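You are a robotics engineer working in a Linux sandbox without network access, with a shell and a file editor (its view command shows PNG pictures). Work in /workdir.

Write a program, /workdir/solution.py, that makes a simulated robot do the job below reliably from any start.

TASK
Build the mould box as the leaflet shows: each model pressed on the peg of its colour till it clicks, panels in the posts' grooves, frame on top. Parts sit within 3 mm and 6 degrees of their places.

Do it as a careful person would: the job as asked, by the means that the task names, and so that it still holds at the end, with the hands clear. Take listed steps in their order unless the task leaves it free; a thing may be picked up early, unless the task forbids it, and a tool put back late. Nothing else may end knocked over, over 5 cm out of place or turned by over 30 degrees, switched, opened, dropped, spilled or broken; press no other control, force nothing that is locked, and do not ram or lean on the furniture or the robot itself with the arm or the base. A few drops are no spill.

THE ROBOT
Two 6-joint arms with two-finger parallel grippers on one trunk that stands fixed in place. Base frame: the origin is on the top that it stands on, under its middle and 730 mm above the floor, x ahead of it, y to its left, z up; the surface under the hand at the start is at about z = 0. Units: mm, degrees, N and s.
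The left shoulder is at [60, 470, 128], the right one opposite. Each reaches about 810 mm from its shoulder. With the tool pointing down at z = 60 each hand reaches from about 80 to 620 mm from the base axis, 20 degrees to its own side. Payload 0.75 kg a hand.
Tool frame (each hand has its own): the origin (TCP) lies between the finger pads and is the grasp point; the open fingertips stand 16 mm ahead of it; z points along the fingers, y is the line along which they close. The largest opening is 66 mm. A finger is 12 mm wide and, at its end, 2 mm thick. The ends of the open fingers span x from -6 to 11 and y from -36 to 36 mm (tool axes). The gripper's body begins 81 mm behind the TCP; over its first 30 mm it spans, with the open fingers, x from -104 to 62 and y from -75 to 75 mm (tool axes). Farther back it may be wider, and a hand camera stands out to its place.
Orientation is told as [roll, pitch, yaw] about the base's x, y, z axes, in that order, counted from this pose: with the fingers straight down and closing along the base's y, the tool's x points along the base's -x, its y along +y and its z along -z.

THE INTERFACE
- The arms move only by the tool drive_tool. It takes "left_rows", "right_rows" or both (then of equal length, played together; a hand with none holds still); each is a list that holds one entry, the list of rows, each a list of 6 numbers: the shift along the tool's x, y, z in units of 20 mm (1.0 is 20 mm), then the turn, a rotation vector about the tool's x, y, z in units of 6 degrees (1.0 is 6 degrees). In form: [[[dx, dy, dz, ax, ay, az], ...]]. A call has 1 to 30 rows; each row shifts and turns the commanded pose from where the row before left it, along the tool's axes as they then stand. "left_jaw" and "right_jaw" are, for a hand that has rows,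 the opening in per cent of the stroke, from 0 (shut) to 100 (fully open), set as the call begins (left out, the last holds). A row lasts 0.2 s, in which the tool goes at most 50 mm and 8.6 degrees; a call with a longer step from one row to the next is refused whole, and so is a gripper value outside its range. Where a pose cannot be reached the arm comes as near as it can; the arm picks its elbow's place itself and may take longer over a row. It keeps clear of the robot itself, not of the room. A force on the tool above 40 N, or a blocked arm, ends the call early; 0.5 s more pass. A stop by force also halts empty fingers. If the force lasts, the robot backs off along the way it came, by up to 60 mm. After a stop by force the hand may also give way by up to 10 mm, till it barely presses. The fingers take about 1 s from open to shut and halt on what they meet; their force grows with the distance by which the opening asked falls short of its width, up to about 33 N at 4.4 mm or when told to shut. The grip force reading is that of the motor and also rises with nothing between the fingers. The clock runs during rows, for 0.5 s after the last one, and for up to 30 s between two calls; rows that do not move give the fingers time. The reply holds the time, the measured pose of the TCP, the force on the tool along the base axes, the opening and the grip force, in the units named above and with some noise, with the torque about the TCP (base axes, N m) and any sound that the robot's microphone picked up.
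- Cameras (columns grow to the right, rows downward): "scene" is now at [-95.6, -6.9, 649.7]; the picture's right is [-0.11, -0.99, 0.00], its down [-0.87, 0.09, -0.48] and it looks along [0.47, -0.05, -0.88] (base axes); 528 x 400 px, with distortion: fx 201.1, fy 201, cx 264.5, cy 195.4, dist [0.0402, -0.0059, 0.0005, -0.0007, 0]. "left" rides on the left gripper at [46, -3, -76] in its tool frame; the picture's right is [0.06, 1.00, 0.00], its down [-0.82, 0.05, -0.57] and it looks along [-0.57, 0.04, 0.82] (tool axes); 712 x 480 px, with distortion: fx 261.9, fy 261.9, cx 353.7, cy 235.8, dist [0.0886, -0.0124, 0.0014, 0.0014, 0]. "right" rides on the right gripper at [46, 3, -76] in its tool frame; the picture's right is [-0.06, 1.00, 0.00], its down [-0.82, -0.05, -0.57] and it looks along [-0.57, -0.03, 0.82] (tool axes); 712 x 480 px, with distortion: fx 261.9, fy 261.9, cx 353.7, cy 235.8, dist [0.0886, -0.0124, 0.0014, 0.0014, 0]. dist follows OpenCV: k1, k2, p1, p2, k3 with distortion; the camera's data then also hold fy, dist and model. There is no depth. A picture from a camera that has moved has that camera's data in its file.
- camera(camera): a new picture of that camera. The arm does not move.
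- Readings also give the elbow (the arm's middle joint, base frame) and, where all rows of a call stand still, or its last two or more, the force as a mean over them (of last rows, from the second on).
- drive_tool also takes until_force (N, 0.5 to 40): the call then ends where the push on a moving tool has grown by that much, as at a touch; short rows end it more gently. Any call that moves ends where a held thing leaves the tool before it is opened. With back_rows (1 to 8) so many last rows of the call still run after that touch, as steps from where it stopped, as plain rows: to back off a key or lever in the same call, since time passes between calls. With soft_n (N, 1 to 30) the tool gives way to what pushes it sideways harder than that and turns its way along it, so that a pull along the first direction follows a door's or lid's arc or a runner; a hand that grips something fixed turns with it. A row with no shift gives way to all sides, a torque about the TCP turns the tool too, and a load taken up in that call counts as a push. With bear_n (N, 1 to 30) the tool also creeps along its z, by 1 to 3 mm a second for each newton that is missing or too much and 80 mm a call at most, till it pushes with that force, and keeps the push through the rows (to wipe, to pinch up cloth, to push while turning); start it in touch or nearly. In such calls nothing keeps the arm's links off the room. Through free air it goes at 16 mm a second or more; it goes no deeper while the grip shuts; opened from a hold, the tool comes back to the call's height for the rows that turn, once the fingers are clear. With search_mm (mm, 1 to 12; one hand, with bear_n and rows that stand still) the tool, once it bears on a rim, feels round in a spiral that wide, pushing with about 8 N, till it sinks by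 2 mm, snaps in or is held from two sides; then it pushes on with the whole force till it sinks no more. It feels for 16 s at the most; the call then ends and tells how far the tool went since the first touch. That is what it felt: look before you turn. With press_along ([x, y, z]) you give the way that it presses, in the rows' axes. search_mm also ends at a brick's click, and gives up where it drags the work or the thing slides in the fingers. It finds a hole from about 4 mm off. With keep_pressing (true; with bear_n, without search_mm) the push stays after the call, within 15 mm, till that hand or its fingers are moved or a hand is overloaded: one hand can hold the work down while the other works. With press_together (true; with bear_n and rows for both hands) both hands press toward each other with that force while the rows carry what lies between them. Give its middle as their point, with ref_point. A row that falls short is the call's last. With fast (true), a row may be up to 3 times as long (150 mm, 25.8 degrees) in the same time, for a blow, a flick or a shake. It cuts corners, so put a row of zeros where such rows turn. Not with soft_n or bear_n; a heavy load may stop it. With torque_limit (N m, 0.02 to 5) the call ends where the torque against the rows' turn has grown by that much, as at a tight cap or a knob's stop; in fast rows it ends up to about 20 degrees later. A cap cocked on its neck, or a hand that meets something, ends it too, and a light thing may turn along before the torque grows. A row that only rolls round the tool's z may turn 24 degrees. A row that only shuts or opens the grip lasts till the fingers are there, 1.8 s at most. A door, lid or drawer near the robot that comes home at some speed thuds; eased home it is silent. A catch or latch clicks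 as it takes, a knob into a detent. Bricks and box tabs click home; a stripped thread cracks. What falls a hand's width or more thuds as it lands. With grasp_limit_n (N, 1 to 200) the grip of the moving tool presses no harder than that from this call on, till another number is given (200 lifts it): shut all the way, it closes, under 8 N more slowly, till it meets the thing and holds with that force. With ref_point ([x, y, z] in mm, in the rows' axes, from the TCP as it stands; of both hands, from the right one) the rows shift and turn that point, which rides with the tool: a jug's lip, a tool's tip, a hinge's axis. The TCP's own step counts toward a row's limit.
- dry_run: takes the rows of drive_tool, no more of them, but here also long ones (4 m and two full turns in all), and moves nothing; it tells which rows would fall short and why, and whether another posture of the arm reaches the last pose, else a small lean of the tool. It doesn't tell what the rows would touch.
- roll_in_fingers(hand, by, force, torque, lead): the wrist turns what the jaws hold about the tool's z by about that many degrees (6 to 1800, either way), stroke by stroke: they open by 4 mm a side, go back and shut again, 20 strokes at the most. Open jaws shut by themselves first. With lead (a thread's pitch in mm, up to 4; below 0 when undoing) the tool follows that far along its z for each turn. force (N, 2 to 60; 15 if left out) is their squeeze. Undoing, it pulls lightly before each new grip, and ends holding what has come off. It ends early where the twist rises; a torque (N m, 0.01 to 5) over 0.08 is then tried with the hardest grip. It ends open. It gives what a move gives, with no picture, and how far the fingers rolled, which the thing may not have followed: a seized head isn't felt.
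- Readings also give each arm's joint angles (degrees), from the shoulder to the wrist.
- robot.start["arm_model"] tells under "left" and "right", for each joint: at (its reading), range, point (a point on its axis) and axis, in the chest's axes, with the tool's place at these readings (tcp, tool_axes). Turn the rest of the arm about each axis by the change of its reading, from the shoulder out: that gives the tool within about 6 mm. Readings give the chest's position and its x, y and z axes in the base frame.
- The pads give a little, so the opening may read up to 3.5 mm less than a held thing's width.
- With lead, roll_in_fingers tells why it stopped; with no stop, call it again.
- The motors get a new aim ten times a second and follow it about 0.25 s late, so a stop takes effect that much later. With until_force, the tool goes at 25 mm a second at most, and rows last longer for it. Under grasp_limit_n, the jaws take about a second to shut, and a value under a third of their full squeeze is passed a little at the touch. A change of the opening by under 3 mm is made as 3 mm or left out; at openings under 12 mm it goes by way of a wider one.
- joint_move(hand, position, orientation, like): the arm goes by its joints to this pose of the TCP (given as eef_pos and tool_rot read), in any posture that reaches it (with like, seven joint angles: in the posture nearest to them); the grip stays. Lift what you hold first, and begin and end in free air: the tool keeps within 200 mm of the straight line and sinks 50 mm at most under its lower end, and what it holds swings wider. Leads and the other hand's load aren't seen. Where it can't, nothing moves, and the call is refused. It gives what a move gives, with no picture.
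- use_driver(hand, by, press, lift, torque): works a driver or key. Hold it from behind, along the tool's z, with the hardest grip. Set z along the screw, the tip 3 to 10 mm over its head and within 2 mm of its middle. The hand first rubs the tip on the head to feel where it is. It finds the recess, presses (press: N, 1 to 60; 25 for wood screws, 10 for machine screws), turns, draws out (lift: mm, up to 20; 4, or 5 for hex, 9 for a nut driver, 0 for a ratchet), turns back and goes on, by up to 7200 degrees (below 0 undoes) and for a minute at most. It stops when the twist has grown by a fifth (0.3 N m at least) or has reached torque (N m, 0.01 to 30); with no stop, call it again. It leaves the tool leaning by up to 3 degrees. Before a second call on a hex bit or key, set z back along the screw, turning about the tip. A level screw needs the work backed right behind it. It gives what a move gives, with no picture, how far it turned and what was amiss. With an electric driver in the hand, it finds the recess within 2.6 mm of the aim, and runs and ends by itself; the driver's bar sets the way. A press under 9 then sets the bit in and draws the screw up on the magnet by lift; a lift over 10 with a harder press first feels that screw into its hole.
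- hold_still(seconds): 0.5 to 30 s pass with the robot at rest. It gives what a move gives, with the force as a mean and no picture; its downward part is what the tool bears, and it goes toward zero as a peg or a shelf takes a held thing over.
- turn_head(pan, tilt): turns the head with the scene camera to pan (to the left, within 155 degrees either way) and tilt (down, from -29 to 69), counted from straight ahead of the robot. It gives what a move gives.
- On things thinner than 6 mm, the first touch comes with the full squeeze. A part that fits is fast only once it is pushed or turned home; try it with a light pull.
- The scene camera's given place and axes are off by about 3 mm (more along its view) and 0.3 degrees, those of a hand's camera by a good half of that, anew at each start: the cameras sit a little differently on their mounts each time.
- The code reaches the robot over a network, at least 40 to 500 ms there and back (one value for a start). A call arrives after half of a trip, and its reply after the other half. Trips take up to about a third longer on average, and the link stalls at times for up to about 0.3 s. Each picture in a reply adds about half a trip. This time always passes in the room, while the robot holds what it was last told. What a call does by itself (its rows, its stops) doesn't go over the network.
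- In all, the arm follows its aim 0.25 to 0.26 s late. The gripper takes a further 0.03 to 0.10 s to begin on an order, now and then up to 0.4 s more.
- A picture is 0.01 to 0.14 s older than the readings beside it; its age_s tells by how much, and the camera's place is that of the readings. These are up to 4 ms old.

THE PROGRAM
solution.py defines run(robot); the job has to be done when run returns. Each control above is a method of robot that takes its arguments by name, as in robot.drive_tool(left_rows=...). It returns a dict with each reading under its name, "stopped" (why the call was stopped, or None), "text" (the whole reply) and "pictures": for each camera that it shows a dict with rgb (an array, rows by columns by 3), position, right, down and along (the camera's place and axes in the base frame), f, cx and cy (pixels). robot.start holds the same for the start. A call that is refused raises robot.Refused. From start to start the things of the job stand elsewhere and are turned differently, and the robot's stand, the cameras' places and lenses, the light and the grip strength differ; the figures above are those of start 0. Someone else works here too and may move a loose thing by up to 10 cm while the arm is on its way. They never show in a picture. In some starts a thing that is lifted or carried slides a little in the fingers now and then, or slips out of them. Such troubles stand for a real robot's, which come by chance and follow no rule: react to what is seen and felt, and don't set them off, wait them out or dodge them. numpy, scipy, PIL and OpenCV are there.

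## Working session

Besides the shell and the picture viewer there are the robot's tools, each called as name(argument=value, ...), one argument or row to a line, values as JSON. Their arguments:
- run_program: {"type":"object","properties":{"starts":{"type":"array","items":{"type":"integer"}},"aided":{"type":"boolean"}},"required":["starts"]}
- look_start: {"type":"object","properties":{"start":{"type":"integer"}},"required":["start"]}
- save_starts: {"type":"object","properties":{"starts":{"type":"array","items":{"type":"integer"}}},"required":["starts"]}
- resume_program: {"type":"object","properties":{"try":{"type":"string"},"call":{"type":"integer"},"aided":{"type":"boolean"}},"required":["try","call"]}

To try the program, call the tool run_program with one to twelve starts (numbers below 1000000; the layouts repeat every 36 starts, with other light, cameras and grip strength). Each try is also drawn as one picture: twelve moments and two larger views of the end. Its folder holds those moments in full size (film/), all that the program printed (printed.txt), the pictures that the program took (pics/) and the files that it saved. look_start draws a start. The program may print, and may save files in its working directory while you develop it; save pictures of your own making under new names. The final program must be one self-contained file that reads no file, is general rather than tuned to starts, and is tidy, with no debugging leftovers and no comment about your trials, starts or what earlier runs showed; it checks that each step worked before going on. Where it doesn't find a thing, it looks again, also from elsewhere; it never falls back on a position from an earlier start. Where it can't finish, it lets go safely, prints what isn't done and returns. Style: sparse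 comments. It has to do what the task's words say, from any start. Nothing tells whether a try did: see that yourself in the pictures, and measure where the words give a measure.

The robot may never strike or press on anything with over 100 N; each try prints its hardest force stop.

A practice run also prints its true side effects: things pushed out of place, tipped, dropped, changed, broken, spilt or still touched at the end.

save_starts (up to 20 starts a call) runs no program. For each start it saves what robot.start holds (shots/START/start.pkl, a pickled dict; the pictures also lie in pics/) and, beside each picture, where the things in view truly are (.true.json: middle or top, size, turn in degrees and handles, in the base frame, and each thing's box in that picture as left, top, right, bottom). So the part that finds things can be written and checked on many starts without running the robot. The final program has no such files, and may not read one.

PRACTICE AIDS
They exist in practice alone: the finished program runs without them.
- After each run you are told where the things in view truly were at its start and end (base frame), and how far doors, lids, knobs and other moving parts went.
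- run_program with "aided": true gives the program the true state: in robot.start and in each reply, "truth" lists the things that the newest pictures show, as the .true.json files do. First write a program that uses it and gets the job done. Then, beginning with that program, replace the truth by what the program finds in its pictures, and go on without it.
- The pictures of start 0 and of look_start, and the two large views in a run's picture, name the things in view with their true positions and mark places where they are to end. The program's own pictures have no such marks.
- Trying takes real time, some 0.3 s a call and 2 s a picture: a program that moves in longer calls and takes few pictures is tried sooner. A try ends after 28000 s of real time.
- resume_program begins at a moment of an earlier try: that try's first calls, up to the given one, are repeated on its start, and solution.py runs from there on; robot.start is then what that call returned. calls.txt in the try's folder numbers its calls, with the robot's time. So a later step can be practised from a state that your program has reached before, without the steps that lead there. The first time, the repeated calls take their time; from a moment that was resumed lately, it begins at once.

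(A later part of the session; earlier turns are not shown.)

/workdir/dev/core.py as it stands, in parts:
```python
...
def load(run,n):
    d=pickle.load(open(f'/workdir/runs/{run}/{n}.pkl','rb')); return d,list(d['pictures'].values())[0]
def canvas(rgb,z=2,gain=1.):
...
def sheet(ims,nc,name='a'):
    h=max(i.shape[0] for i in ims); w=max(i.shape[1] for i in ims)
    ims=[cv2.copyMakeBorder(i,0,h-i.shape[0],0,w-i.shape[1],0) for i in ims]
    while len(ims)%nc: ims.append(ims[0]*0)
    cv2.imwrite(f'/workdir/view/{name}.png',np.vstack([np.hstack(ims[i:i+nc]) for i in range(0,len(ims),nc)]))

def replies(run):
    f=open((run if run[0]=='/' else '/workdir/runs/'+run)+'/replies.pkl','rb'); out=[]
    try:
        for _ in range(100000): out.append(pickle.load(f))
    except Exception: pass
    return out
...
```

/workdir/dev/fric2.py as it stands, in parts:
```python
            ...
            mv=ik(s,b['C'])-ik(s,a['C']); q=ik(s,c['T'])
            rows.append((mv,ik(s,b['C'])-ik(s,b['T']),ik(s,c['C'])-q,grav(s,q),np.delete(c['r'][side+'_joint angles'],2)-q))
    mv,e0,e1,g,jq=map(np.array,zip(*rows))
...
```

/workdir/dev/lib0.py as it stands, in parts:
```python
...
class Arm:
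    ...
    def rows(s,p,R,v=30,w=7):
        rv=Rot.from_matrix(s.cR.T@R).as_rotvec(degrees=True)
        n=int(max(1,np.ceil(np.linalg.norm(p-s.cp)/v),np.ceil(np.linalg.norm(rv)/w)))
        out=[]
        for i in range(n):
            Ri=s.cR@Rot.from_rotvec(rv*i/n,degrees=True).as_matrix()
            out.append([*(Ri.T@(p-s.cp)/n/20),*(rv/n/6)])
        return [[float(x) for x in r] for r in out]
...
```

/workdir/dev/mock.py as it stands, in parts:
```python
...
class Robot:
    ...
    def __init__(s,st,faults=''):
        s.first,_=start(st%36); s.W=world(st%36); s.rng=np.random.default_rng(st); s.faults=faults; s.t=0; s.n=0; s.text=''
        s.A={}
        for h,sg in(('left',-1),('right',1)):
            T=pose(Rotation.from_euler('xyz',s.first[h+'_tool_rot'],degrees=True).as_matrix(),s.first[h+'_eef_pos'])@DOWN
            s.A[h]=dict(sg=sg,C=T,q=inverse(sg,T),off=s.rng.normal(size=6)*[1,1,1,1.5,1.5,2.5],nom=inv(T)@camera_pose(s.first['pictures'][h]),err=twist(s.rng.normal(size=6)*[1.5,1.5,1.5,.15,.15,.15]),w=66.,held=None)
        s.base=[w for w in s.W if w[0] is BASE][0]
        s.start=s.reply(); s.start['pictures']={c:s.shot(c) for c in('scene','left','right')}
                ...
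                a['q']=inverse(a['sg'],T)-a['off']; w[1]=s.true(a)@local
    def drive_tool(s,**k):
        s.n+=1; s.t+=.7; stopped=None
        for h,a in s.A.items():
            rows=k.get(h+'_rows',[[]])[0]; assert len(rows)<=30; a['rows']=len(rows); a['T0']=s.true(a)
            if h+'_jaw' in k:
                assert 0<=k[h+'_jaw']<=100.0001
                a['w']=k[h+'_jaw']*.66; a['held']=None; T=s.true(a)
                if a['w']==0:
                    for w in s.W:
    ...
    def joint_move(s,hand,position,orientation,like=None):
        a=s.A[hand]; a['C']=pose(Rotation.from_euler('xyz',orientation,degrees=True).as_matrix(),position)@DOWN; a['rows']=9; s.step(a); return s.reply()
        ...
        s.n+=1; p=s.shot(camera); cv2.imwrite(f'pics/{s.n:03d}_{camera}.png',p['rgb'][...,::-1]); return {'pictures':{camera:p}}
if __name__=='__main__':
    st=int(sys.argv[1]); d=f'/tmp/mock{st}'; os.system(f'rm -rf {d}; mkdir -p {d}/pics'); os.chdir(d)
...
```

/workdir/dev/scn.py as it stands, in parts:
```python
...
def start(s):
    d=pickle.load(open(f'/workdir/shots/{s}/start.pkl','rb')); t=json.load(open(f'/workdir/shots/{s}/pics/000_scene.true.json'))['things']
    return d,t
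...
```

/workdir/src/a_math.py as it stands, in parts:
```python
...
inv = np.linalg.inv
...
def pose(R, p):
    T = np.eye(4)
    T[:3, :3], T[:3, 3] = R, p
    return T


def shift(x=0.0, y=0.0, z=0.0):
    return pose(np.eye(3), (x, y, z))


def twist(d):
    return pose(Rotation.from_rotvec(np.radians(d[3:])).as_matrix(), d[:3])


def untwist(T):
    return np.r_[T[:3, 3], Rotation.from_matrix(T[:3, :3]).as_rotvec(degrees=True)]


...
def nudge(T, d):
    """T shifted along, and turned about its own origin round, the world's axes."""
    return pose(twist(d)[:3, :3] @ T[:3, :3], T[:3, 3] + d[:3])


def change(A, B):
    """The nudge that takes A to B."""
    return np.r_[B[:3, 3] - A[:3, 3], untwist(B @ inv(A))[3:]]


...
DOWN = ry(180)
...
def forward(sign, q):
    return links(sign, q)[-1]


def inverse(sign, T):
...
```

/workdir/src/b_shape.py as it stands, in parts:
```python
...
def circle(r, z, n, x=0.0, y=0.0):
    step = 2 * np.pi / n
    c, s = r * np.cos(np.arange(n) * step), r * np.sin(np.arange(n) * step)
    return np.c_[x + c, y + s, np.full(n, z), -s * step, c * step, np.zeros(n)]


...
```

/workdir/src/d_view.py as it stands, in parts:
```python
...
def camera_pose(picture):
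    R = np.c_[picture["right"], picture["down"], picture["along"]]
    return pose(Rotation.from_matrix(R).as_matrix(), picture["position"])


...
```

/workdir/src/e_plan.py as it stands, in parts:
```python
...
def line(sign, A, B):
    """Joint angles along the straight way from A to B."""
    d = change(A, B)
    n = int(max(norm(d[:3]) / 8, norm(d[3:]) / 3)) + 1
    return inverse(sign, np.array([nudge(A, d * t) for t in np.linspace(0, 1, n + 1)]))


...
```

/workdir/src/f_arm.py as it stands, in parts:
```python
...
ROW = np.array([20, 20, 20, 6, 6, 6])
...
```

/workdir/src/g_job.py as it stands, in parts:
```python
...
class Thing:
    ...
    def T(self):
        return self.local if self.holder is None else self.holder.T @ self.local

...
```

View /workdir/view/a.png

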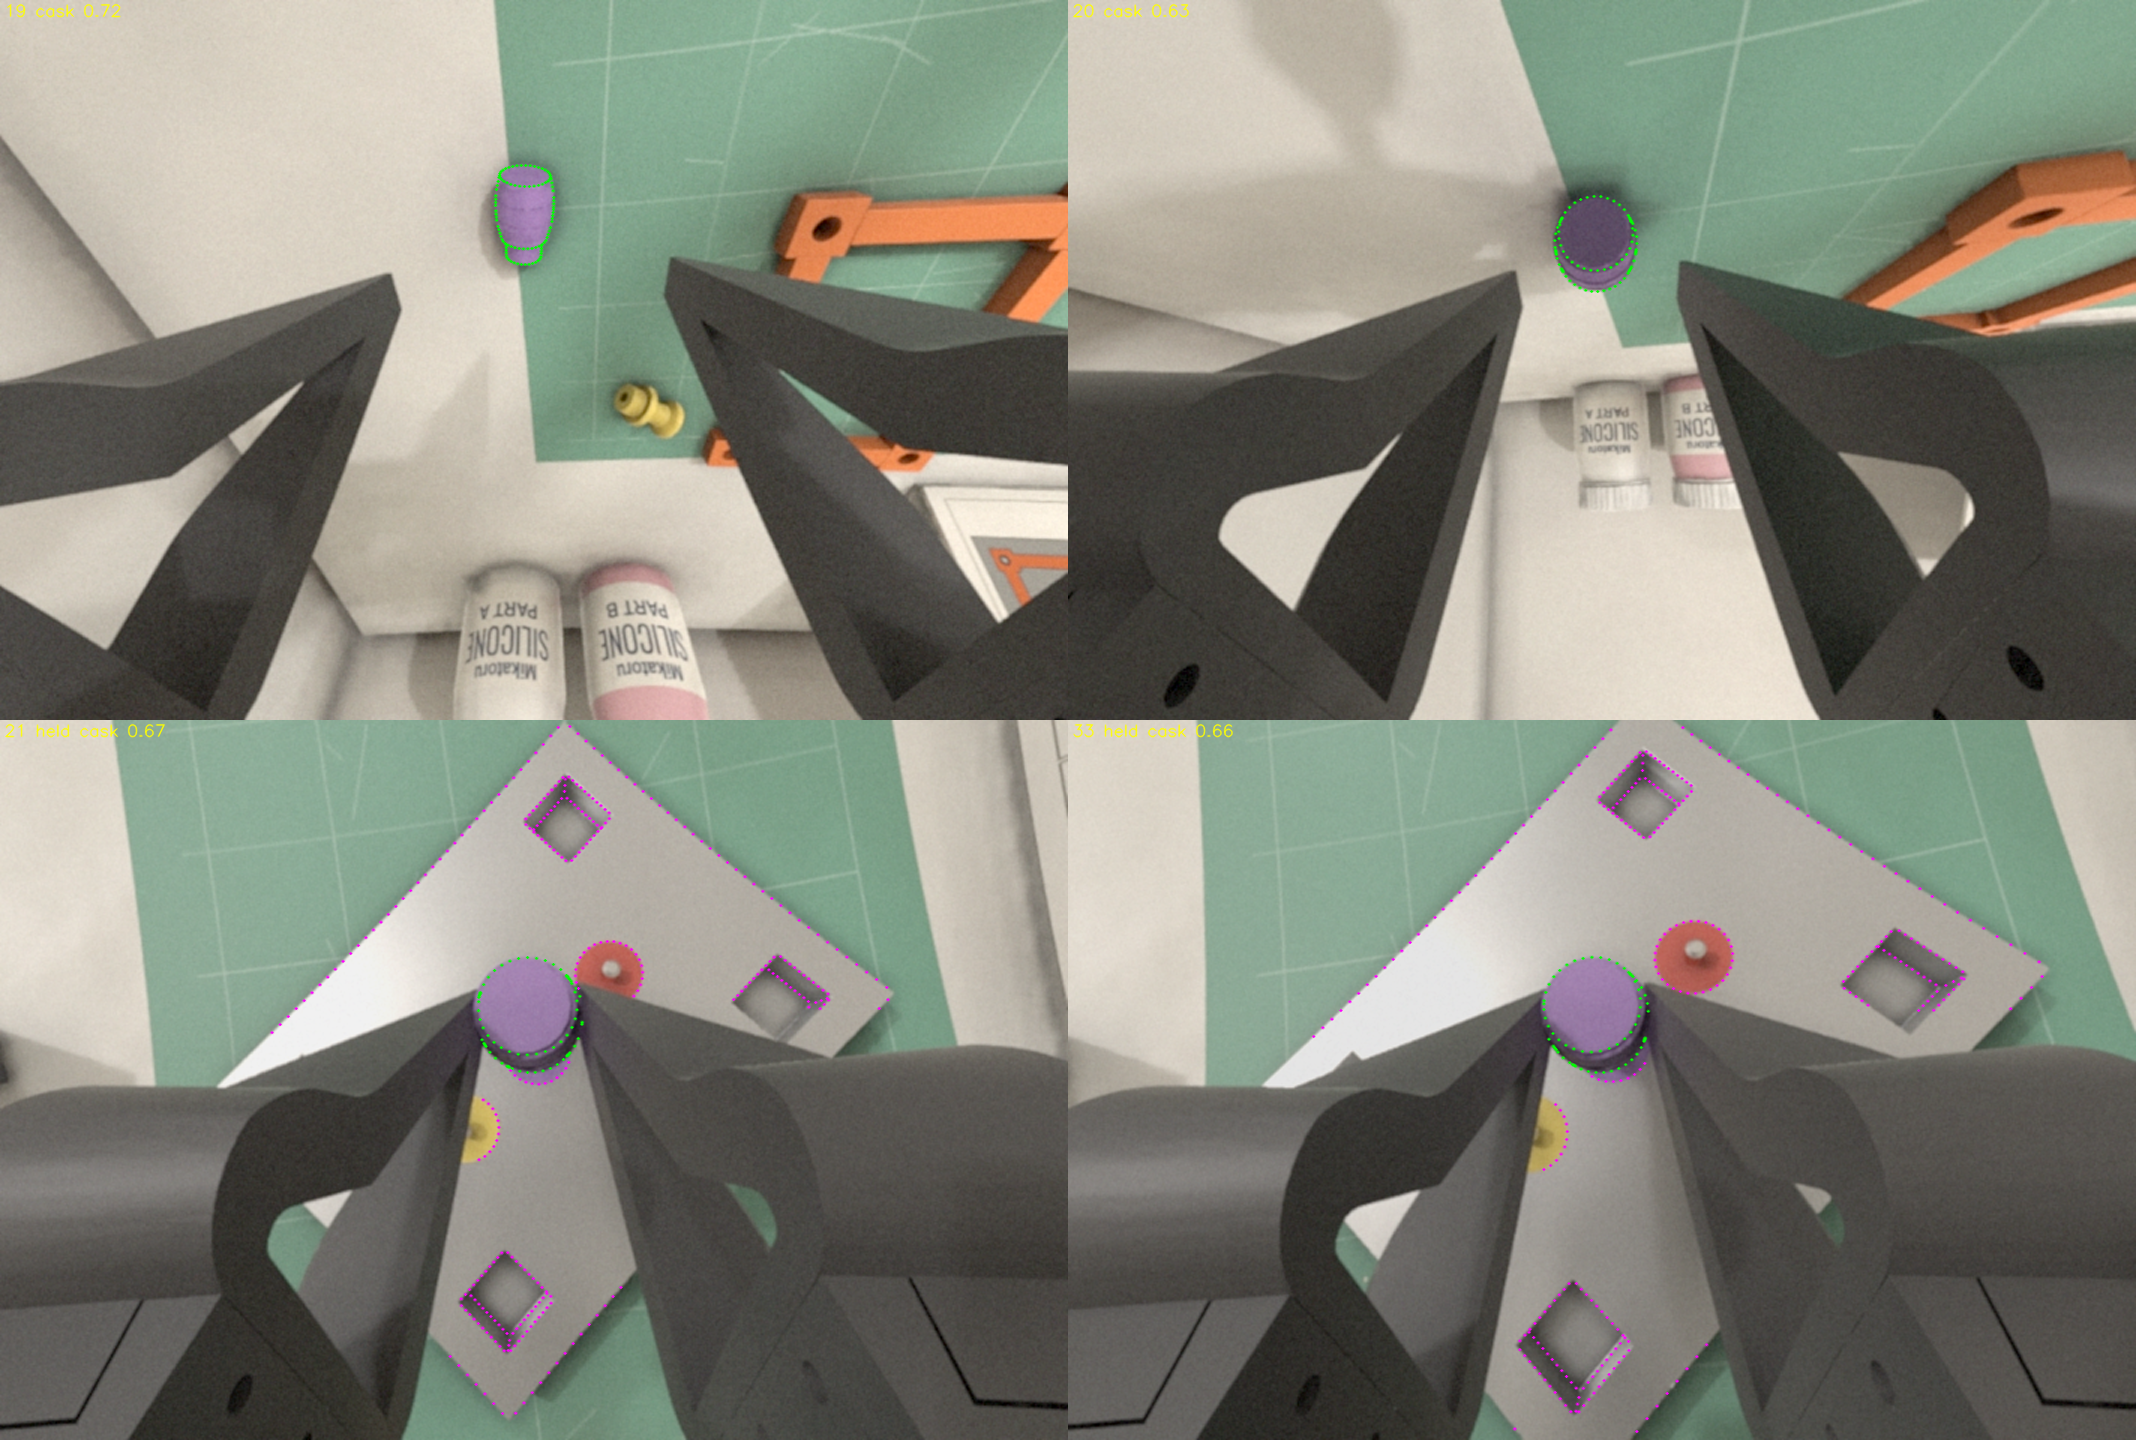

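```bash
cd /workdir/dev && cat > j1.py <<'E'
from core import *
R=replies(sys.argv[1]); a,b=int(sys.argv[2]),int(sys.argv[3])
side='right'; sign=1; C=None
def rd(r):
    return pose(Rotation.from_euler("xyz", r[side+"_tool_rot"], degrees=True).as_matrix(), r[side+"_eef_pos"])@DOWN
mount=inv(rd(R[0]))@camera_pose(R[0]['pictures'][side])
C=rd(R[0]); last=inverse(1,C)
for i,x in enumerate(R):
    if not i: continue
    n,k,r=x
    if n=='drive_tool' and side+'_rows' in k:
        for row in k[side+'_rows'][0]: C=C@twist(np.array(row)*ROW)
        if r['stopped']: C=rd(r)
        c=inverse(1,C); q=inverse(1,rd(r)); J=np.array(r[side+'_joint angles'])[[0,1,3,4,5,6]]
        if a<=i<=b: print(i,len(k[side+'_rows'][0]),'dc',c-last,'lag',c-q,'q',q,'J-q',J-q)
        last=c
    if n=='camera' and k['camera']==side and a<=i<=b:
        q=inverse(1,camera_pose(r['pictures'][side])@inv(mount)); print(i,'cam',' '*39,'lag',last-q,r['pictures'][side]['age_s'])
E
python3 j1.py 011_start1 64 100; python3 - <<'E'
from core import *
R=replies('011_start1'); print(R[70][2]['text']); print(R[70][1])
E
```

```text
64 28 dc [ 21.81  31.17 -64.84 110.38  24.69  22.66] lag [-0.01 -0.16 -1.05  0.43  0.32 -0.33] q [ 46.1    8.31  97.61  32.82  48.62 127.98] J-q [-0.   -0.01 -0.01  0.08 -0.02 -0.08]
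65 5 dc [  0.17   8.25  11.67  15.92 -16.02 -20.69] lag [-0.03 -0.29  0.14  0.34 -0.36  0.15] q [ 46.29  16.69 108.1   48.84  33.28 106.82] J-q [ 0.01 -0.09  0.    0.06 -0.08 -0.02]
66 cam                                         lag [-0.13 -0.14 -0.31  0.03 -0.09  0.36] 0.046
67 2 dc [ 0.1   1.46  0.44  1.01 -0.97 -0.83] lag [ 0.07 -0.16 -0.16 -0.16 -0.19  0.46] q [ 46.29  18.01 108.84  50.35  32.13 105.67] J-q [ 0.01 -0.01 -0.04  0.05  0.07 -0.17]
68 cam                                         lag [ 0.01 -0.06 -0.53 -0.39  0.2   0.75] 0.044
69 1 dc [ 0.06  0.69  0.37  1.85 -0.88 -2.1 ] lag [ 0.12 -0.21  0.1   0.77 -0.23 -0.52] q [ 46.31  18.76 108.94  51.27  31.29 104.55] J-q [-0.01  0.04 -0.04  0.03  0.01 -0.05]
70 1 dc [-0.   -0.    0.27  1.24 -0.   -1.3 ] lag [ 0.13 -0.29  0.21  0.39 -0.34 -0.29] q [ 46.29  18.84 109.1   52.89  31.4  103.02] J-q [ 0.01 -0.04  0.1   0.21 -0.1  -0.22]
71 1 dc [-0.53  0.   -0.    0.16  0.87 -0.43] lag [-0.3  -0.27 -0.08  0.53  0.47 -0.36] q [ 46.19  18.82 109.39  52.92  31.47 102.66] J-q [ 0.01 -0.02  0.01  0.18  0.03 -0.26]
72 1 dc [-0.29  0.   -0.    1.41  0.28 -1.4 ] lag [-0.43 -0.28 -0.11  0.64  0.56 -0.54] q [ 46.03  18.83 109.42  54.21  31.66 101.45] J-q [-0.03  0.07 -0.02  0.19 -0.06 -0.25]
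73 1 dc [-0.17  0.   -0.    0.33  0.14 -0.42] lag [-0.37 -0.35 -0.12  0.8   0.51 -0.61] q [ 45.8   18.9  109.43  54.38  31.85 101.09] J-q [ 0.   -0.    0.07  0.02 -0.05 -0.09]
74 cam                                         lag [-0.47 -0.19 -0.53  0.57  0.71 -0.38] 0.046
75 1 dc [-0.09 -0.16  0.41  1.92 -0.21 -1.78] lag [-0.22 -0.52  0.08  0.46  0.14 -0.1 ] q [ 45.56  18.91 109.64  56.64  32.01  98.81] J-q [-0.06 -0.01  0.06  0.16 -0.01 -0.21]
76 1 dc [-0.08 -0.    0.06  0.18  0.15  0.  ] lag [-0.29 -0.52  0.09  0.5   0.29 -0.24] q [ 45.55  18.91 109.7   56.79  32.02  98.95] J-q [-0.05 -0.01  0.1   0.11 -0.02 -0.25]
77 1 dc [-0.09  0.   -0.    0.08  0.18 -0.3 ] lag [-0.34 -0.52  0.03  0.62  0.27 -0.54] q [ 45.51  18.91 109.76  56.74  32.22  98.95] J-q [-0.01 -0.01  0.04  0.16 -0.02 -0.15]
78 1 dc [-0.1   0.   -0.    0.43 -0.   -0.63] lag [-0.24 -0.57 -0.09  0.08  0.02  0.22] q [ 45.31  18.96 109.88  57.72  32.47  97.56] J-q [ 0.09 -0.06  0.02  0.08 -0.07 -0.06]
79 1 dc [-0.11  0.01 -0.    0.48 -0.   -0.37] lag [-0.26 -0.51 -0.21  0.44  0.03 -0.12] q [ 45.23  18.91 109.99  57.83  32.46  97.52] J-q [-0.03 -0.01  0.01  0.07  0.04 -0.12]
80 cam                                         lag [-0.31 -0.36 -0.56  0.33  0.1   0.06] 0.048
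81 1 dc [ 0.05 -0.15  0.35  1.36 -1.   -1.1 ] lag [-0.14 -0.68 -0.01  0.73 -0.07 -0.57] q [ 45.15  18.94 110.15  58.91  31.55  96.87] J-q [ 0.05 -0.04  0.05  0.09 -0.05 -0.17]
82 1 dc [-0.08  0.   -0.    0.54  1.24 -0.8 ] lag [-0.19 -0.71 -0.2   0.43  0.23 -0.22] q [ 45.13  18.96 110.34  59.75  32.5   95.72] J-q [ 0.07 -0.06  0.06 -0.05  0.   -0.02]
83 1 dc [-0.22  0.   -0.    0.8  -0.   -0.83] lag [-0.41 -0.71 -0.18  1.23  0.21 -1.29] q [ 45.12  18.96 110.31  59.75  32.52  95.96] J-q [-0.02 -0.06  0.09  0.25 -0.02 -0.26]
84 1 dc [-0.21  0.   -0.    0.67 -0.   -0.94] lag [-0.29 -0.7  -0.2   0.33  0.17 -0.11] q [ 44.8   18.95 110.34  61.32  32.56  93.85] J-q [ 0.   -0.05  0.06  0.08 -0.06 -0.15]
85 1 dc [-0.    0.    0.14 -0.34  0.    0.67] lag [-0.25 -0.69 -0.08  0.25  0.21 -0.17] q [ 44.76  18.95 110.36  61.06  32.51  94.57] J-q [-0.06 -0.05  0.04  0.14  0.09 -0.17]
86 cam                                         lag [-0.29 -0.54 -0.55 -0.09  0.32  0.23] 0.017
87 1 dc [ 0.04 -0.08  0.48  1.43 -0.65 -1.37] lag [-0.17 -0.77  0.05  0.7   0.08 -0.56] q [ 44.72  18.94 110.7   62.04  32.    93.59] J-q [-0.02 -0.04 -0.    0.16  0.   -0.19]
88 1 dc [ 0.    0.    0.    0.1   0.94 -0.01] lag [-0.14 -0.81 -0.07 -0.01  0.46  0.39] q [ 44.69  18.98 110.82  62.85  32.56  92.64] J-q [ 0.01 -0.08  0.08  0.15 -0.06 -0.14]
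89 1 dc [-0.06  0.   -0.    0.    0.01  0.53] lag [-0.19 -0.82 -0.08  0.2   0.41  0.15] q [ 44.68  18.98 110.83  62.64  32.62  93.4 ] J-q [ 0.02  0.02  0.07  0.16 -0.02 -0.2 ]
90 1 dc [-0.08  0.   -0.    0.33 -0.   -1.02] lag [-0.16 -0.79 -0.19  0.13  0.07  0.05] q [ 44.58  18.95 110.94  63.04  32.96  92.49] J-q [ 0.02  0.05 -0.04  0.06  0.04 -0.09]
91 1 dc [-0.    0.   -0.    0.29 -0.79 -0.14] lag [-0.13 -0.76 -0.2  -0.1  -0.19  0.25] q [ 44.54  18.93 110.95  63.57  32.43  92.14] J-q [-0.04  0.07  0.05  0.03 -0.03 -0.14]
92 cam                                         lag [-0.24 -0.67 -0.59 -0.57  0.07  0.64] 0.042
93 1 dc [ 0.04 -0.1   0.39  1.18 -0.26 -0.5 ] lag [-0.08 -0.86  0.01 -0.01 -0.25  0.37] q [ 44.54  18.93 111.14  64.65  32.23  91.52] J-q [-0.04  0.07 -0.04 -0.05 -0.03 -0.02]
94 1 dc [-0.07  0.   -0.   -0.43  0.77  0.62] lag [-0.19 -0.9   0.05  0.22  0.31  0.07] q [ 44.57  18.97 111.1   64.    32.45  92.44] J-q [-0.07  0.03  0.    0.    0.05 -0.14]
95 1 dc [-0.17  0.   -0.    0.77  0.3  -1.02] lag [-0.32 -0.94  0.11  0.69  0.43 -0.52] q [ 44.53  19.01 111.03  64.29  32.62  92.  ] J-q [-0.03 -0.01  0.07  0.21 -0.12 -0.3 ]
96 1 dc [-0.16  0.   -0.    0.15  0.25 -0.21] lag [-0.43 -0.93 -0.06  0.44  0.66 -0.19] q [ 44.49  19.   111.2   64.69  32.64  91.47] J-q [ 0.01  0.    0.1   0.21 -0.04 -0.27]
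97 1 dc [-0.18  0.   -0.    0.47  0.18 -0.41] lag [-0.14 -0.87 -0.2   0.78  0.03 -0.41] q [ 44.02  18.94 111.34  64.83  33.45  91.27] J-q [-0.02  0.06  0.06  0.27 -0.05 -0.27]
98 3 dc [-0.11  0.9  -0.    1.12  0.   -1.45] lag [-0.25 -0.05 -0.22  0.54  0.13 -0.43] q [ 44.01  19.02 111.36  66.19  33.35  89.84] J-q [-0.01 -0.02  0.04  0.01  0.05 -0.04]
99 1 dc [ 0.04 -0.82  0.02  0.43  0.04 -0.18] lag [-0.22 -0.91 -0.18  0.74  0.15 -0.48] q [ 44.02  19.06 111.34  66.41  33.37  89.7 ] J-q [-0.02  0.04  0.06  0.19  0.03 -0.3 ]
100 cam                                         lag [-0.31 -0.77 -0.62  0.19  0.27 -0.  ] 0.035
time: 179.2
left_eef_pos: [297.2, 474.1, 222.8]
left_tool_rot: [2.5, 0.1, -2.9]
left_force: [1.6, -0.2, 0.0]
left_moment: [0.03, 0.02, 0.05]
left_grip_width: 66.1
left_grasp_force: 0.2
left_joint angles: [1.1, -23.0, 0.0, 114.0, -2.5, 89.1, -1.8]
left_elbow: [-3.0, 471.0, 426.9]
right_eef_pos: [335.6, -61.6, 53.9]
right_tool_rot: [-4.3, 39.2, -99.6]
right_force: [1.5, 0.0, 3.3]
right_moment: [-0.06, 0.15, 0.13]
right_grip_width: 22.4
right_grasp_force: 33.0
right_joint angles: [46.3, 18.8, 0.0, 109.2, 53.1, 31.3, 102.8]
right_elbow: [165.8, -359.0, 393.1]
right joints allow a turn about the tool's z of: [70.0, -280.0]
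chest position: [0.0, -0.1, 127.9]
chest axes: [[1.0, 0.0, 0.0], [0.0, 1.0, 0.0], [0.0, 0.0, 1.0]]
head pan, tilt: [0.1, 59.9]
{'right_rows': [[[0.008202706575508145, -0.06849007714576487, 0.021734797126731563, 0.04391268013515229, 0.06771387779556264, -0.021227525887116506]]]}
```

```bash
cd /workdir/dev && cat > j2.py <<'E'
from core import *
R=replies(sys.argv[1]); a,b=int(sys.argv[2]),int(sys.argv[3])
side='right'; sign=1; C=None
def rd(r):
    return pose(Rotation.from_euler("xyz", r[side+"_tool_rot"], degrees=True).as_matrix(), r[side+"_eef_pos"])@DOWN
mount=inv(rd(R[0]))@camera_pose(R[0]['pictures'][side]); print(untwist(mount))
C=rd(R[0]); last=C; T=C
for i,x in enumerate(R):
    if not i: continue
    n,k,r=x
    if n=='drive_tool' and side+'_rows' in k:
        for row in k[side+'_rows'][0]: C=C@twist(np.array(row)*ROW)
        if r['stopped']: C=rd(r)
        if a<=i<=b: print(i,len(k[side+'_rows'][0]),'dc',change(last,C),'dT',change(T,rd(r)),'lag',change(rd(r),C))
        last=C; T=rd(r)
    if n=='camera' and k['camera']==side and (i<=b):
        P=camera_pose(r['pictures'][side]); print(i,'cam world',change(T@mount,P),'tool',untwist(inv(mount)@inv(T)@P), 'rot',untwist(T@DOWN)[3:].round())
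E
python3 j2.py 011_start1 64 100
```

```text
[ 47.87   2.65 -76.81 -26.83 -28.55  90.17]
8 cam world [-0.69  0.07 -1.35 -0.04  0.03  0.02] tool [ 0.04 -1.34  0.71  0.02 -0.02 -0.04] rot [-1.  0. -0.]
13 cam world [-2.78 -0.64 -0.89 -0.08  0.04  0.03] tool [-0.52  2.28  1.87 -0.07  0.06 -0.  ] rot [  18.   12. -151.]
18 cam world [-0.4  -1.12 -0.65  0.14  0.01 -0.11] tool [-0.99  0.79  0.48  0.06 -0.02  0.17] rot [ 34.  -7. -60.]
20 cam world [-1.58 -1.59 -0.22 -0.06  0.01  0.04] tool [-1.45  1.2   1.22 -0.05  0.04 -0.04] rot [ -2. -19. -92.]
22 cam world [-0.72  0.97 -0.49  0.11  0.13 -0.09] tool [ 0.98 -0.7   0.48  0.04  0.04  0.19] rot [19. -2. 28.]
25 cam world [-3.4  -0.57  0.58 -0.11 -0.02  0.02] tool [0.83 2.33 2.47 0.03 0.07 0.08] rot [ 32.   2. 176.]
27 cam world [-2.06  0.87 -0.13 -0.04  0.05  0.1 ] tool [ 0.36  2.09  0.7  -0.09  0.07 -0.02] rot [-33. -54. 134.]
53 cam world [-0.26  0.2  -0.67  0.02  0.06 -0.  ] tool [ 0.17 -0.59  0.42  0.06  0.01  0.01] rot [ 0.  3. -2.]
55 cam world [-0.06  0.32  1.13  0.05 -0.02  0.09] tool [ 0.35  1.05 -0.39 -0.01  0.1   0.03] rot [ -3. -41.  -9.]
64 28 dc [ 22.65 380.34 130.37  70.04  53.27 -70.88] dT [ 27.2  378.8  130.5   68.53  51.46 -73.12] lag [ 1.4   3.31  8.55  0.99 -0.52  0.3 ]
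65 5 dc [  -1.04    0.34 -110.33    0.63   -0.65   -0.05] dT [  -0.6     3.5  -104.      1.25   -1.07    0.82] lag [ 0.96  0.14  2.23  0.37 -0.08 -0.56]
66 cam world [-1.47 -0.7  -0.85  0.01  0.04 -0.08] tool [-1.27  0.99  0.89  0.01 -0.03  0.08] rot [ 31.  32. -93.]
67 2 dc [ -0.49  -0.67 -13.37  -0.68   0.63  -0.45] dT [ -0.5   -1.5  -13.3   -0.5    0.71  -0.7 ] lag [ 0.97  0.98  2.16  0.18 -0.17 -0.31]
68 cam world [-0.84 -0.71 -0.88 -0.02 -0.16 -0.09] tool [-0.62  0.89  0.89  0.01  0.17  0.08] rot [ 30.  32. -94.]
69 1 dc [ 0.09  0.97 -5.6   0.28 -0.2   0.03] dT [ 1.5   0.5  -5.6  -0.04 -0.23 -0.19] lag [-0.44  1.45  2.15  0.51 -0.14 -0.09]
70 1 dc [-1.32  0.57 -0.16  0.43  0.07  0.24] dT [-1.3   1.4   0.2   0.64  0.21  0.25] lag [-0.46  0.62  1.79  0.29 -0.27 -0.1 ]
71 1 dc [ 0.74 -2.49 -0.06 -0.    0.49  0.25] dT [-0.7  -1.7  -1.5  -0.2   0.03  0.2 ] lag [ 0.98 -0.17  3.23  0.49  0.19 -0.05]
72 1 dc [0.89 0.55 1.6  0.72 0.12 0.1 ] dT [0.2  0.9  1.2  0.63 0.13 0.09] lag [ 1.67 -0.51  3.63  0.58  0.17 -0.04]
73 1 dc [ 0.7  -0.37  0.37  0.17  0.02  0.03] dT [ 0.8  -1.   -0.5   0.01  0.08  0.06] lag [ 1.57  0.12  4.51  0.73  0.12 -0.07]
74 cam world [-1.57 -0.71 -0.72 -0.05 -0.    0.  ] tool [-1.35  1.02  0.79 -0.05  0.01  0.  ] rot [ 31.  33. -93.]
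75 1 dc [-0.34  0.7   1.32  0.85 -0.06 -0.07] dT [0.1  1.1  1.4  1.02 0.06 0.19] lag [ 1.12 -0.29  4.43  0.56 -0.   -0.33]
76 1 dc [-0.22 -0.4  -0.15  0.05  0.26 -0.09] dT [-0.2  -0.1  -0.2   0.04  0.22 -0.2 ] lag [ 1.11 -0.58  4.47  0.57  0.03 -0.22]
77 1 dc [-0.02 -0.31  0.08  0.03 -0.02  0.21] dT [-0.7  -0.5  -0.4  -0.07  0.17  0.13] lag [ 1.78 -0.39  4.96  0.68 -0.15 -0.14]
78 1 dc [ 0.68  0.13  0.54  0.23 -0.18  0.11] dT [ 0.   -0.1   0.1   0.39 -0.07  0.4 ] lag [ 2.46 -0.16  5.39  0.51 -0.26 -0.44]
79 1 dc [ 0.78  0.11  0.52  0.25  0.02 -0.13] dT [ 0.2  -0.7  -0.1   0.01  0.07 -0.13] lag [ 3.05  0.66  6.01  0.75 -0.31 -0.43]
80 cam world [-1.38 -0.79 -0.62 -0.08  0.04  0.06] tool [-1.16  1.06  0.66 -0.1  -0.03 -0.05] rot [ 31.  34. -93.]
81 1 dc [ 1.83  0.7   0.95  0.57 -0.58 -0.65] dT [ 3.    0.4   0.2   0.44 -0.38 -0.86] lag [ 1.88  0.96  6.76  0.87 -0.52 -0.21]
82 1 dc [-3.73  0.52  0.67  0.31  0.67  1.01] dT [-3.9   0.3  -0.3   0.3   0.55  0.93] lag [ 2.04  1.17  7.73  0.89 -0.39 -0.14]
83 1 dc [ 1.64  0.03  1.03  0.43 -0.12 -0.11] dT [ 0.1   0.1   0.2   0.03  0.15 -0.17] lag [ 3.58  1.1   8.56  1.29 -0.67 -0.09]
84 1 dc [ 1.54 -0.1   0.86  0.35 -0.28  0.06] dT [ 2.2   0.5   1.9   0.82 -0.52  0.27] lag [ 2.92  0.51  7.53  0.82 -0.42 -0.29]
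85 1 dc [-0.61 -1.03 -1.27 -0.27  0.38 -0.28] dT [ 0.3  -0.6  -0.4  -0.15  0.33 -0.43] lag [ 2.    0.08  6.66  0.69 -0.37 -0.14]
86 cam world [-1.59 -1.12 -0.99 -0.05  0.06  0.04] tool [-1.28  1.48  0.98 -0.06 -0.06 -0.03] rot [ 32.  36. -93.]
87 1 dc [ 0.26  0.11 -0.27  0.45 -0.35 -0.31] dT [ 0.8  -0.4  -0.7   0.26 -0.27 -0.3 ] lag [ 1.46  0.59  7.09  0.88 -0.46 -0.15]
88 1 dc [-3.26  0.37  0.26  0.13  0.73  0.59] dT [-2.2   0.6   0.1   0.36  0.31  0.54] lag [ 0.4   0.36  7.25  0.65 -0.03 -0.11]
89 1 dc [ 0.39 -0.28  0.    0.01  0.37 -0.43] dT [-0.2  -0.4  -0.4  -0.12  0.47 -0.39] lag [ 0.99  0.48  7.65  0.77 -0.13 -0.15]
90 1 dc [ 0.59  0.08  0.43  0.17 -0.53  0.45] dT [-0.8  -0.3   0.2   0.18 -0.11  0.53] lag [ 2.38  0.86  7.89  0.76 -0.54 -0.23]
91 1 dc [ 2.78  0.17  0.25  0.09 -0.51 -0.63] dT [ 2.1   0.4   0.7   0.24 -0.34 -0.47] lag [ 3.06  0.63  7.44  0.61 -0.71 -0.38]
92 cam world [-1.34 -0.48 -0.89  0.02  0.   -0.09] tool [-1.14  0.82  0.93  0.03  0.01  0.09] rot [ 33.  36. -93.]
93 1 dc [-0.7   0.17  0.02  0.41  0.31 -0.52] dT [ 0.2   0.6   0.3   0.43  0.14 -0.39] lag [ 2.16  0.2   7.16  0.57 -0.54 -0.51]
94 1 dc [-2.23 -0.68 -0.41 -0.14  0.75  0.29] dT [-1.   -0.5  -0.9  -0.32  0.44 -0.06] lag [ 0.93  0.02  7.66  0.75 -0.22 -0.17]
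95 1 dc [ 0.31  0.32  1.09  0.44 -0.09  0.29] dT [ 0.    0.5   0.5   0.2  -0.04  0.2 ] lag [ 1.24 -0.16  8.24  1.   -0.27 -0.08]
96 1 dc [ 0.31 -0.49  0.27  0.11  0.11  0.07] dT [-0.4  -0.4  -0.4   0.1  -0.02  0.1 ] lag [ 1.95 -0.25  8.91  1.01 -0.14 -0.12]
97 1 dc [ 0.73 -0.15  0.69  0.28  0.09 -0.05] dT [ 0.   -2.3   0.1   0.12  0.57  0.15] lag [ 2.67  1.89  9.5   1.17 -0.62 -0.33]
98 3 dc [ 0.37  0.22 -6.03 -0.02  0.21  0.19] dT [ 0.6   1.6   1.    0.66 -0.28  0.06] lag [ 2.44  0.51  2.46  0.5  -0.12 -0.2 ]
99 1 dc [ 0.31  1.32  7.37  0.79 -0.45 -0.08] dT [ 0.    0.4   0.1   0.11  0.05 -0.03] lag [ 2.75  1.42  9.73  1.18 -0.62 -0.25]
100 cam world [-1.66 -0.71 -0.72  0.07  0.09 -0.02] tool [-1.43  1.08  0.76  0.05 -0.1   0.03] rot [ 33.  38. -93.]
```

```bash
cd /workdir/dev && python3 -c "import matplotlib; print(matplotlib.__version__)"; cat > j3.py <<'E'
from core import *
def series(run):
    R=replies(run); out={}
    for side,sign in (('right',1),('left',-1)):
        rd=lambda r: pose(Rotation.from_euler("xyz", r[side+"_tool_rot"], degrees=True).as_matrix(), r[side+"_eef_pos"])@DOWN
        C=rd(R[0]); rows=[]
        for i,x in enumerate(R):
            if not i: continue
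            n,k,r=x
            if n=='drive_tool' and side+'_rows' in k:
                for row in k[side+'_rows'][0]: C=C@twist(np.array(row)*ROW)
                if r['stopped']: C=rd(r)
                rows.append(np.r_[i,len(k[side+'_rows'][0]),r['time'],inverse(sign,C),inverse(sign,rd(r)),np.array(r[side+'_joint angles'])[[0,1,3,4,5,6]]])
        out[side]=np.array(rows)
    return out
if __name__=='__main__':
    ims=[]
    D=[series(r)['right'] for r in sys.argv[1:]]
    for j in range(6):
        im=np.full((500,500,3),255,np.uint8); f=lambda x,y:(int(250+x*100),int(250-y*100))
        for v in np.arange(-2,2.1,.5): cv2.line(im,f(v,-3),f(v,3),(220,220,220)); cv2.line(im,f(-3,v),f(3,v),(220,220,220))
        cv2.line(im,f(-3,-3),f(3,3),(200,200,200)); cv2.line(im,f(0,-3),f(0,3),(0,0,0)); cv2.line(im,f(-3,0),f(3,0),(0,0,0))
        for d,col in zip(D,[(255,0,0),(0,150,0),(0,0,255)]):
            for a,b in zip(d,d[1:]):
                if b[1]<=2 and b[2]-a[2]<1.6: cv2.circle(im,f(b[3+j]-a[15+j],b[15+j]-a[15+j]+np.random.uniform(-.03,.03)),2,col,-1)
        ims.append(im)
    sheet(ims,3)
E
python3 j3.py 011_start1 011_start13 011_start6
```

```text
Traceback (most recent call last):
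  File "<string>", line 1, in <module>
    import matplotlib; print(matplotlib.__version__)
    ^^^^^^^^^^^^^^^^^
ModuleNotFoundError: No module named 'matplotlib'
```

View /workdir/view/a.png

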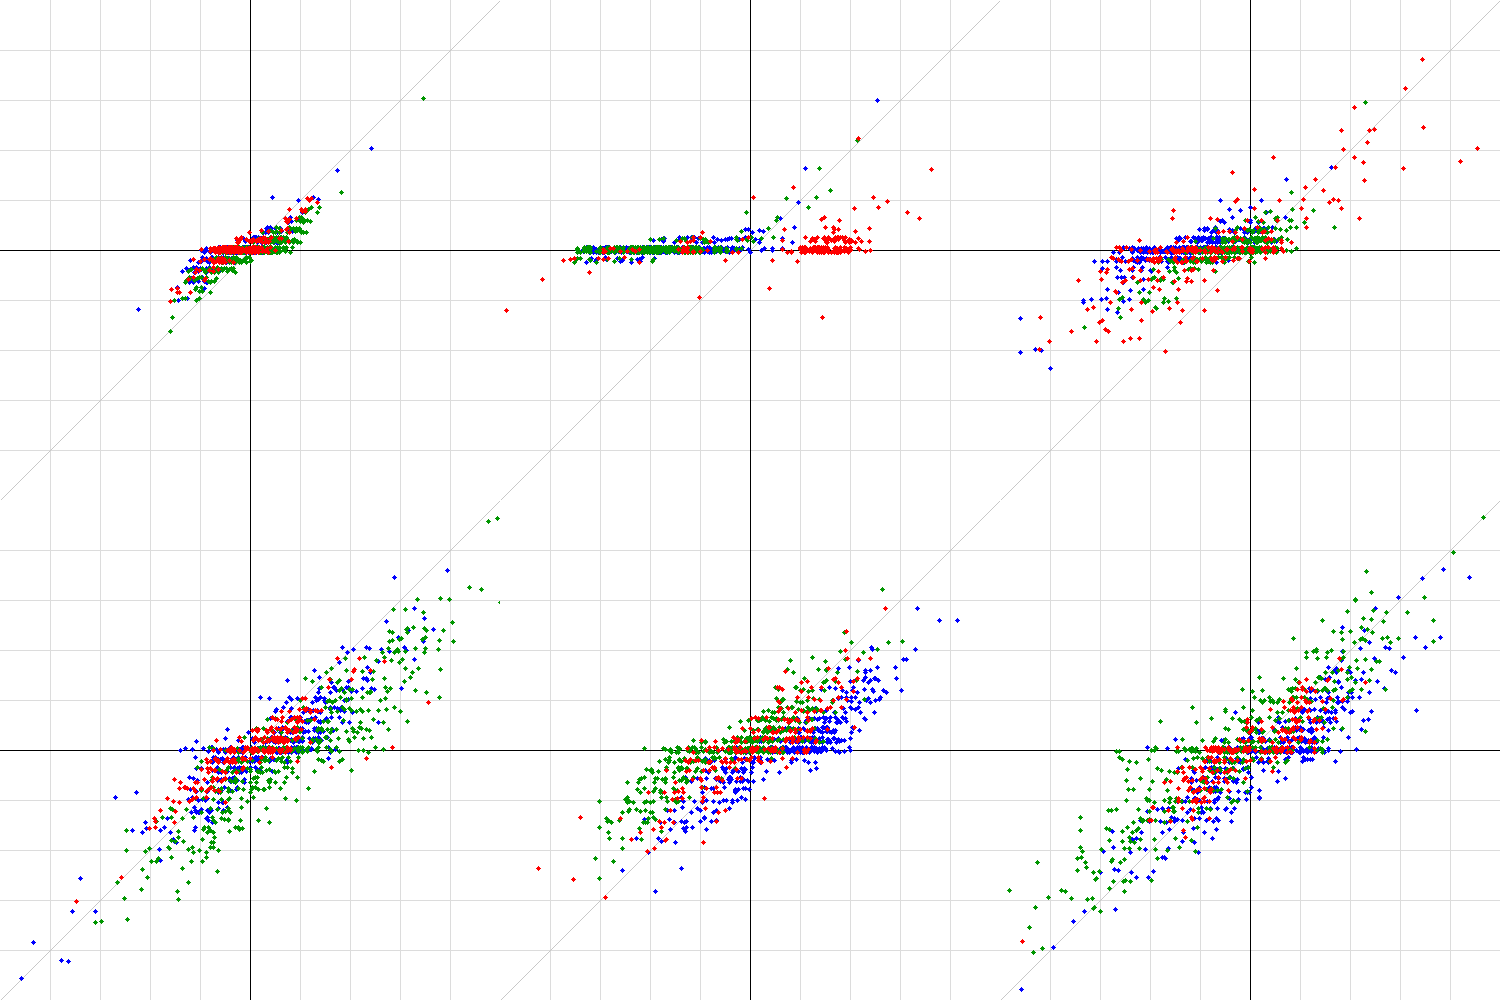

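```bash
cd /workdir/dev && cat ramp.py; ls ../runs/010_start0 ../runs/009_start0 ../runs/008_start0; python3 - <<'E'
from j3 import *
d=series('011_start1')['right']
d=d[(d[:,0]>=66)&(d[:,0]<200)]
# residual of the wrist and waist joints, which have little friction
res=d[:,3:9]-d[:,15:21]
print(np.corrcoef(res.T)); print(res.std(0),res.mean(0))
print('autocorr',[np.corrcoef(res[1:,j],res[:-1,j])[0,1].round(2) for j in range(6)])
dc=np.diff(d[:,3:9],axis=0); dq=np.diff(d[:,15:21],axis=0)
for j in range(6):
    A=np.c_[dc[:,j],res[:-1,j],np.ones(len(dc))]; x=np.linalg.lstsq(A,dq[:,j],rcond=None)[0]; print(j,x,(dq[:,j]-A@x).std())
    A=np.c_[dc,res[:-1],np.ones(len(dc))]; x=np.linalg.lstsq(A,dq[:,j],rcond=None)[0]; print('   ',x,(dq[:,j]-A@x).std())
E
```

```text
from lib1 import *
import glob
LG=pickle.load(open(sorted(glob.glob('runs/*_start0/log.pkl'))[-1],'rb'))
q0=ik(1,LG[1]['C'])
im=np.full((1000,1500,3),255,np.uint8)
for j in range(6):
    ox,oy=(j%2)*750,(j//2)*333; sc=70 if j in(1,2) else 150
    pts=[[(int(ox+10+(e['r']['time']-5)*7.5),int(oy+166-(ik(1,e[k])-q0)[j]*sc+(-.7*sc if j==1 else 0))) for e in LG[1:]] for k in 'CT']
    cv2.line(im,(ox,oy+166),(ox+740,oy+166),(200,200,200)); cv2.putText(im,f'q{j} {sc}px/deg',(ox+5,oy+15),0,.5,0)
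    for p,c in zip(pts,((0,0,255),(255,0,0))):
        cv2.polylines(im,[np.array(p)],False,c,1,cv2.LINE_AA)
        for u in p: cv2.circle(im,u,2,c,-1)
cv2.imwrite('view/a.png',im)
for e in LG[46:]: print(e['tag'],e['r']['time'],ik(1,e['C'])-ik(1,e['T']),e['T'][:3,3])
../runs/008_start0:
calls.txt
film
film.png
pics
printed.txt
solution.py

../runs/009_start0:
calls.txt
film
film.png
log.pkl
pics
printed.txt
solution.py

../runs/010_start0:
calls.txt
film
film.png
log.pkl
pics
printed.txt
solution.py
[[ 1.   -0.02 -0.14 -0.45 -0.28  0.45]
 [-0.02  1.   -0.18  0.1   0.06 -0.13]
 [-0.14 -0.18  1.    0.37 -0.35 -0.32]
 [-0.45  0.1   0.37  1.   -0.21 -0.91]
 [-0.28  0.06 -0.35 -0.21  1.    0.15]
 [ 0.45 -0.13 -0.32 -0.91  0.15  1.  ]]
[0.16 0.41 0.29 0.35 0.28 0.4 ] [-0.13 -0.87 -0.41  0.11  0.25  0.16]
autocorr [np.float64(0.56), np.float64(0.89), np.float64(0.81), np.float64(0.23), np.float64(0.25), np.float64(0.26)]
0 [0.41 0.46 0.04] 0.07123575996321632
    [ 0.41  0.01 -0.02 -0.01  0.   -0.01  0.42 -0.02  0.03  0.02 -0.01  0.04  0.02] 0.06958451010788042
1 [0.21 0.1  0.1 ] 0.0784251426663939
    [ 0.03  0.2   0.01  0.02 -0.02 -0.    0.01  0.11  0.01 -0.06 -0.   -0.    0.12] 0.07368383092867262
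2 [0.43 0.32 0.13] 0.10211190313700778
    [ 0.05 -0.02  0.53 -0.03  0.06 -0.02  0.14 -0.02  0.27  0.03 -0.01 -0.02  0.11] 0.09303039731109221
3 [ 0.74  0.89 -0.08] 0.277871293812455
    [ 0.51  0.05  0.23  0.82  0.15  0.01  0.37 -0.1  -0.1   0.75  0.04 -0.23 -0.11] 0.25631457585093176
4 [ 0.62  0.67 -0.16] 0.1753739396000212
    [-0.17  0.02 -0.01 -0.09  0.58 -0.05 -0.23  0.01  0.04 -0.13  0.6  -0.07 -0.11] 0.16999113125577428
5 [ 0.76  0.85 -0.15] 0.3276781535068727
    [-0.44 -0.08 -0.33 -0.01 -0.15  0.77 -0.48  0.11  0.07  0.1  -0.13  1.06 -0.1 ] 0.30661910046816543
```

```bash
cd /workdir && cat > dev/exp1.py <<'E'
ROW = np.array([20, 20, 20, 6, 6, 6])
def run(robot):
    side='right'
    rd=lambda r: pose(Rotation.from_euler("xyz", r[side+"_tool_rot"], degrees=True).as_matrix(), r[side+"_eef_pos"])@DOWN
    q0=np.array([46.,0.,105.,50.,45.,100.]); T=forward(1,q0)
    S=dict(C=rd(robot.start))
    robot.joint_move(hand=side,position=robot.start[side+'_eef_pos'],orientation=robot.start[side+'_tool_rot'])
    def go(Ts,still=0):
        rows=[]
        for T in Ts:
            rows.append((untwist(inv(S['C'])@T)/ROW).tolist()); S['C']=T
        return robot.drive_tool(right_rows=[rows+[[0]*6]*still])
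    qa=inverse(1,S['C'])
    go([forward(1,q) for q in np.linspace(qa,q0,29)[1:]],2)
    for _ in range(6): go([S['C']])
    for _ in range(16): go([shift(y=.3)@S['C']])
    for _ in range(16): go([shift(y=.3)@S['C']],3)
    for _ in range(12): go([nudge(S['C'],np.array([0,0,0,0,0,.1]))],3)
    for j in (3,4,5,0):
        for _ in range(12): go([forward(1,inverse(1,S['C'])+.12*np.eye(6)[j])],3)
    for _ in range(8): go([shift(y=-2)@S['C']],3)
    for _ in range(4): go([S['C']],3)
E
cat src/a_math.py dev/exp1.py dev/tail.py > solution.py; echo 'STOP_AT=None;MAX_FAILS=1;WATCHDOG=600' >> solution.py; cd dev; python3 -c "
from core import *
print(forward(1,[46.,0.,105.,50.,45.,100.]))"
```

```text
[[ -0.16   0.99   0.   303.28]
 [  0.61   0.09   0.78 -62.35]
 [  0.77   0.12  -0.62 226.13]
 [  0.     0.     0.     1.  ]]
```

run_program(
  starts=[1],
  aided=true,
)

```text
start 1: the program ran to its end; ended at 154 s after 112 calls; force stops 0; side effects: none; picture: runs/012_start1/film.png
truly, at the start (base frame, mm): mould base middle [334.0, -52.0, 12.0], turned -141.0 degrees; corner post middle [122.0, -23.0, 36.0], turned 98.0 degrees; corner post middle [281.0, 340.0, 36.0], turned -9.0 degrees; corner post middle [256.0, 284.0, 36.0], turned 139.0 degrees; corner post middle [65.0, 132.0, 36.0], turned 153.0 degrees; short side panel middle [350.0, 207.0, 34.0], turned -111.0 degrees; short side panel middle [383.0, 194.0, 34.0], turned -111.0 degrees; long side panel middle [417.0, 181.0, 34.0], turned -111.0 degrees; long side panel middle [450.0, 168.0, 34.0], turned -111.0 degrees; tie frame middle [402.0, -263.0, 6.0], turned -3.0 degrees; model buoy middle [121.0, -225.0, 13.0], turned -64.0 degrees; model cask middle [315.0, -435.0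, 11.0], turned -6.0 degrees; model capstan middle [428.0, -371.0, 12.0], turned 53.0 degrees; slotted block middle [400.0, 188.0, 11.0], turned -111.0 degrees; mould box leaflet middle [614.0, 15.0, 133.0], turned -92.0 degrees; silicone tub middle [650.0, -370.0, 65.0], turned -90.0 degrees
truly, at the end (base frame, mm): mould base middle [334.0, -52.0, 12.0], turned -141.0 degrees; corner post middle [122.0, -23.0, 36.0], turned 98.0 degrees; corner post middle [281.0, 340.0, 36.0], turned -9.0 degrees; corner post middle [256.0, 284.0, 36.0], turned 139.0 degrees; corner post middle [65.0, 132.0, 36.0], turned 153.0 degrees; short side panel middle [350.0, 207.0, 34.0], turned -111.0 degrees; short side panel middle [383.0, 194.0, 34.0], turned -111.0 degrees; long side panel middle [417.0, 181.0, 34.0], turned -111.0 degrees; long side panel middle [450.0, 168.0, 34.0], turned -111.0 degrees; tie frame middle [402.0, -263.0, 6.0], turned -3.0 degrees; model buoy middle [121.0, -225.0, 13.0], turned -64.0 degrees; model cask middle [315.0, -435.0, 11.0], turned -6.0 degrees; model capstan middle [428.0, -371.0, 12.0], turned 53.0 degrees; slotted block middle [400.0, 188.0, 11.0], turned -111.0 degrees; mould box leaflet middle [614.0, 15.0, 133.0], turned -92.0 degrees; model paint pot middle [662.0, 306.0, 24.0], turned -78.0 degrees
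calls 112 sim 153.7 real 146 cpu 2
```

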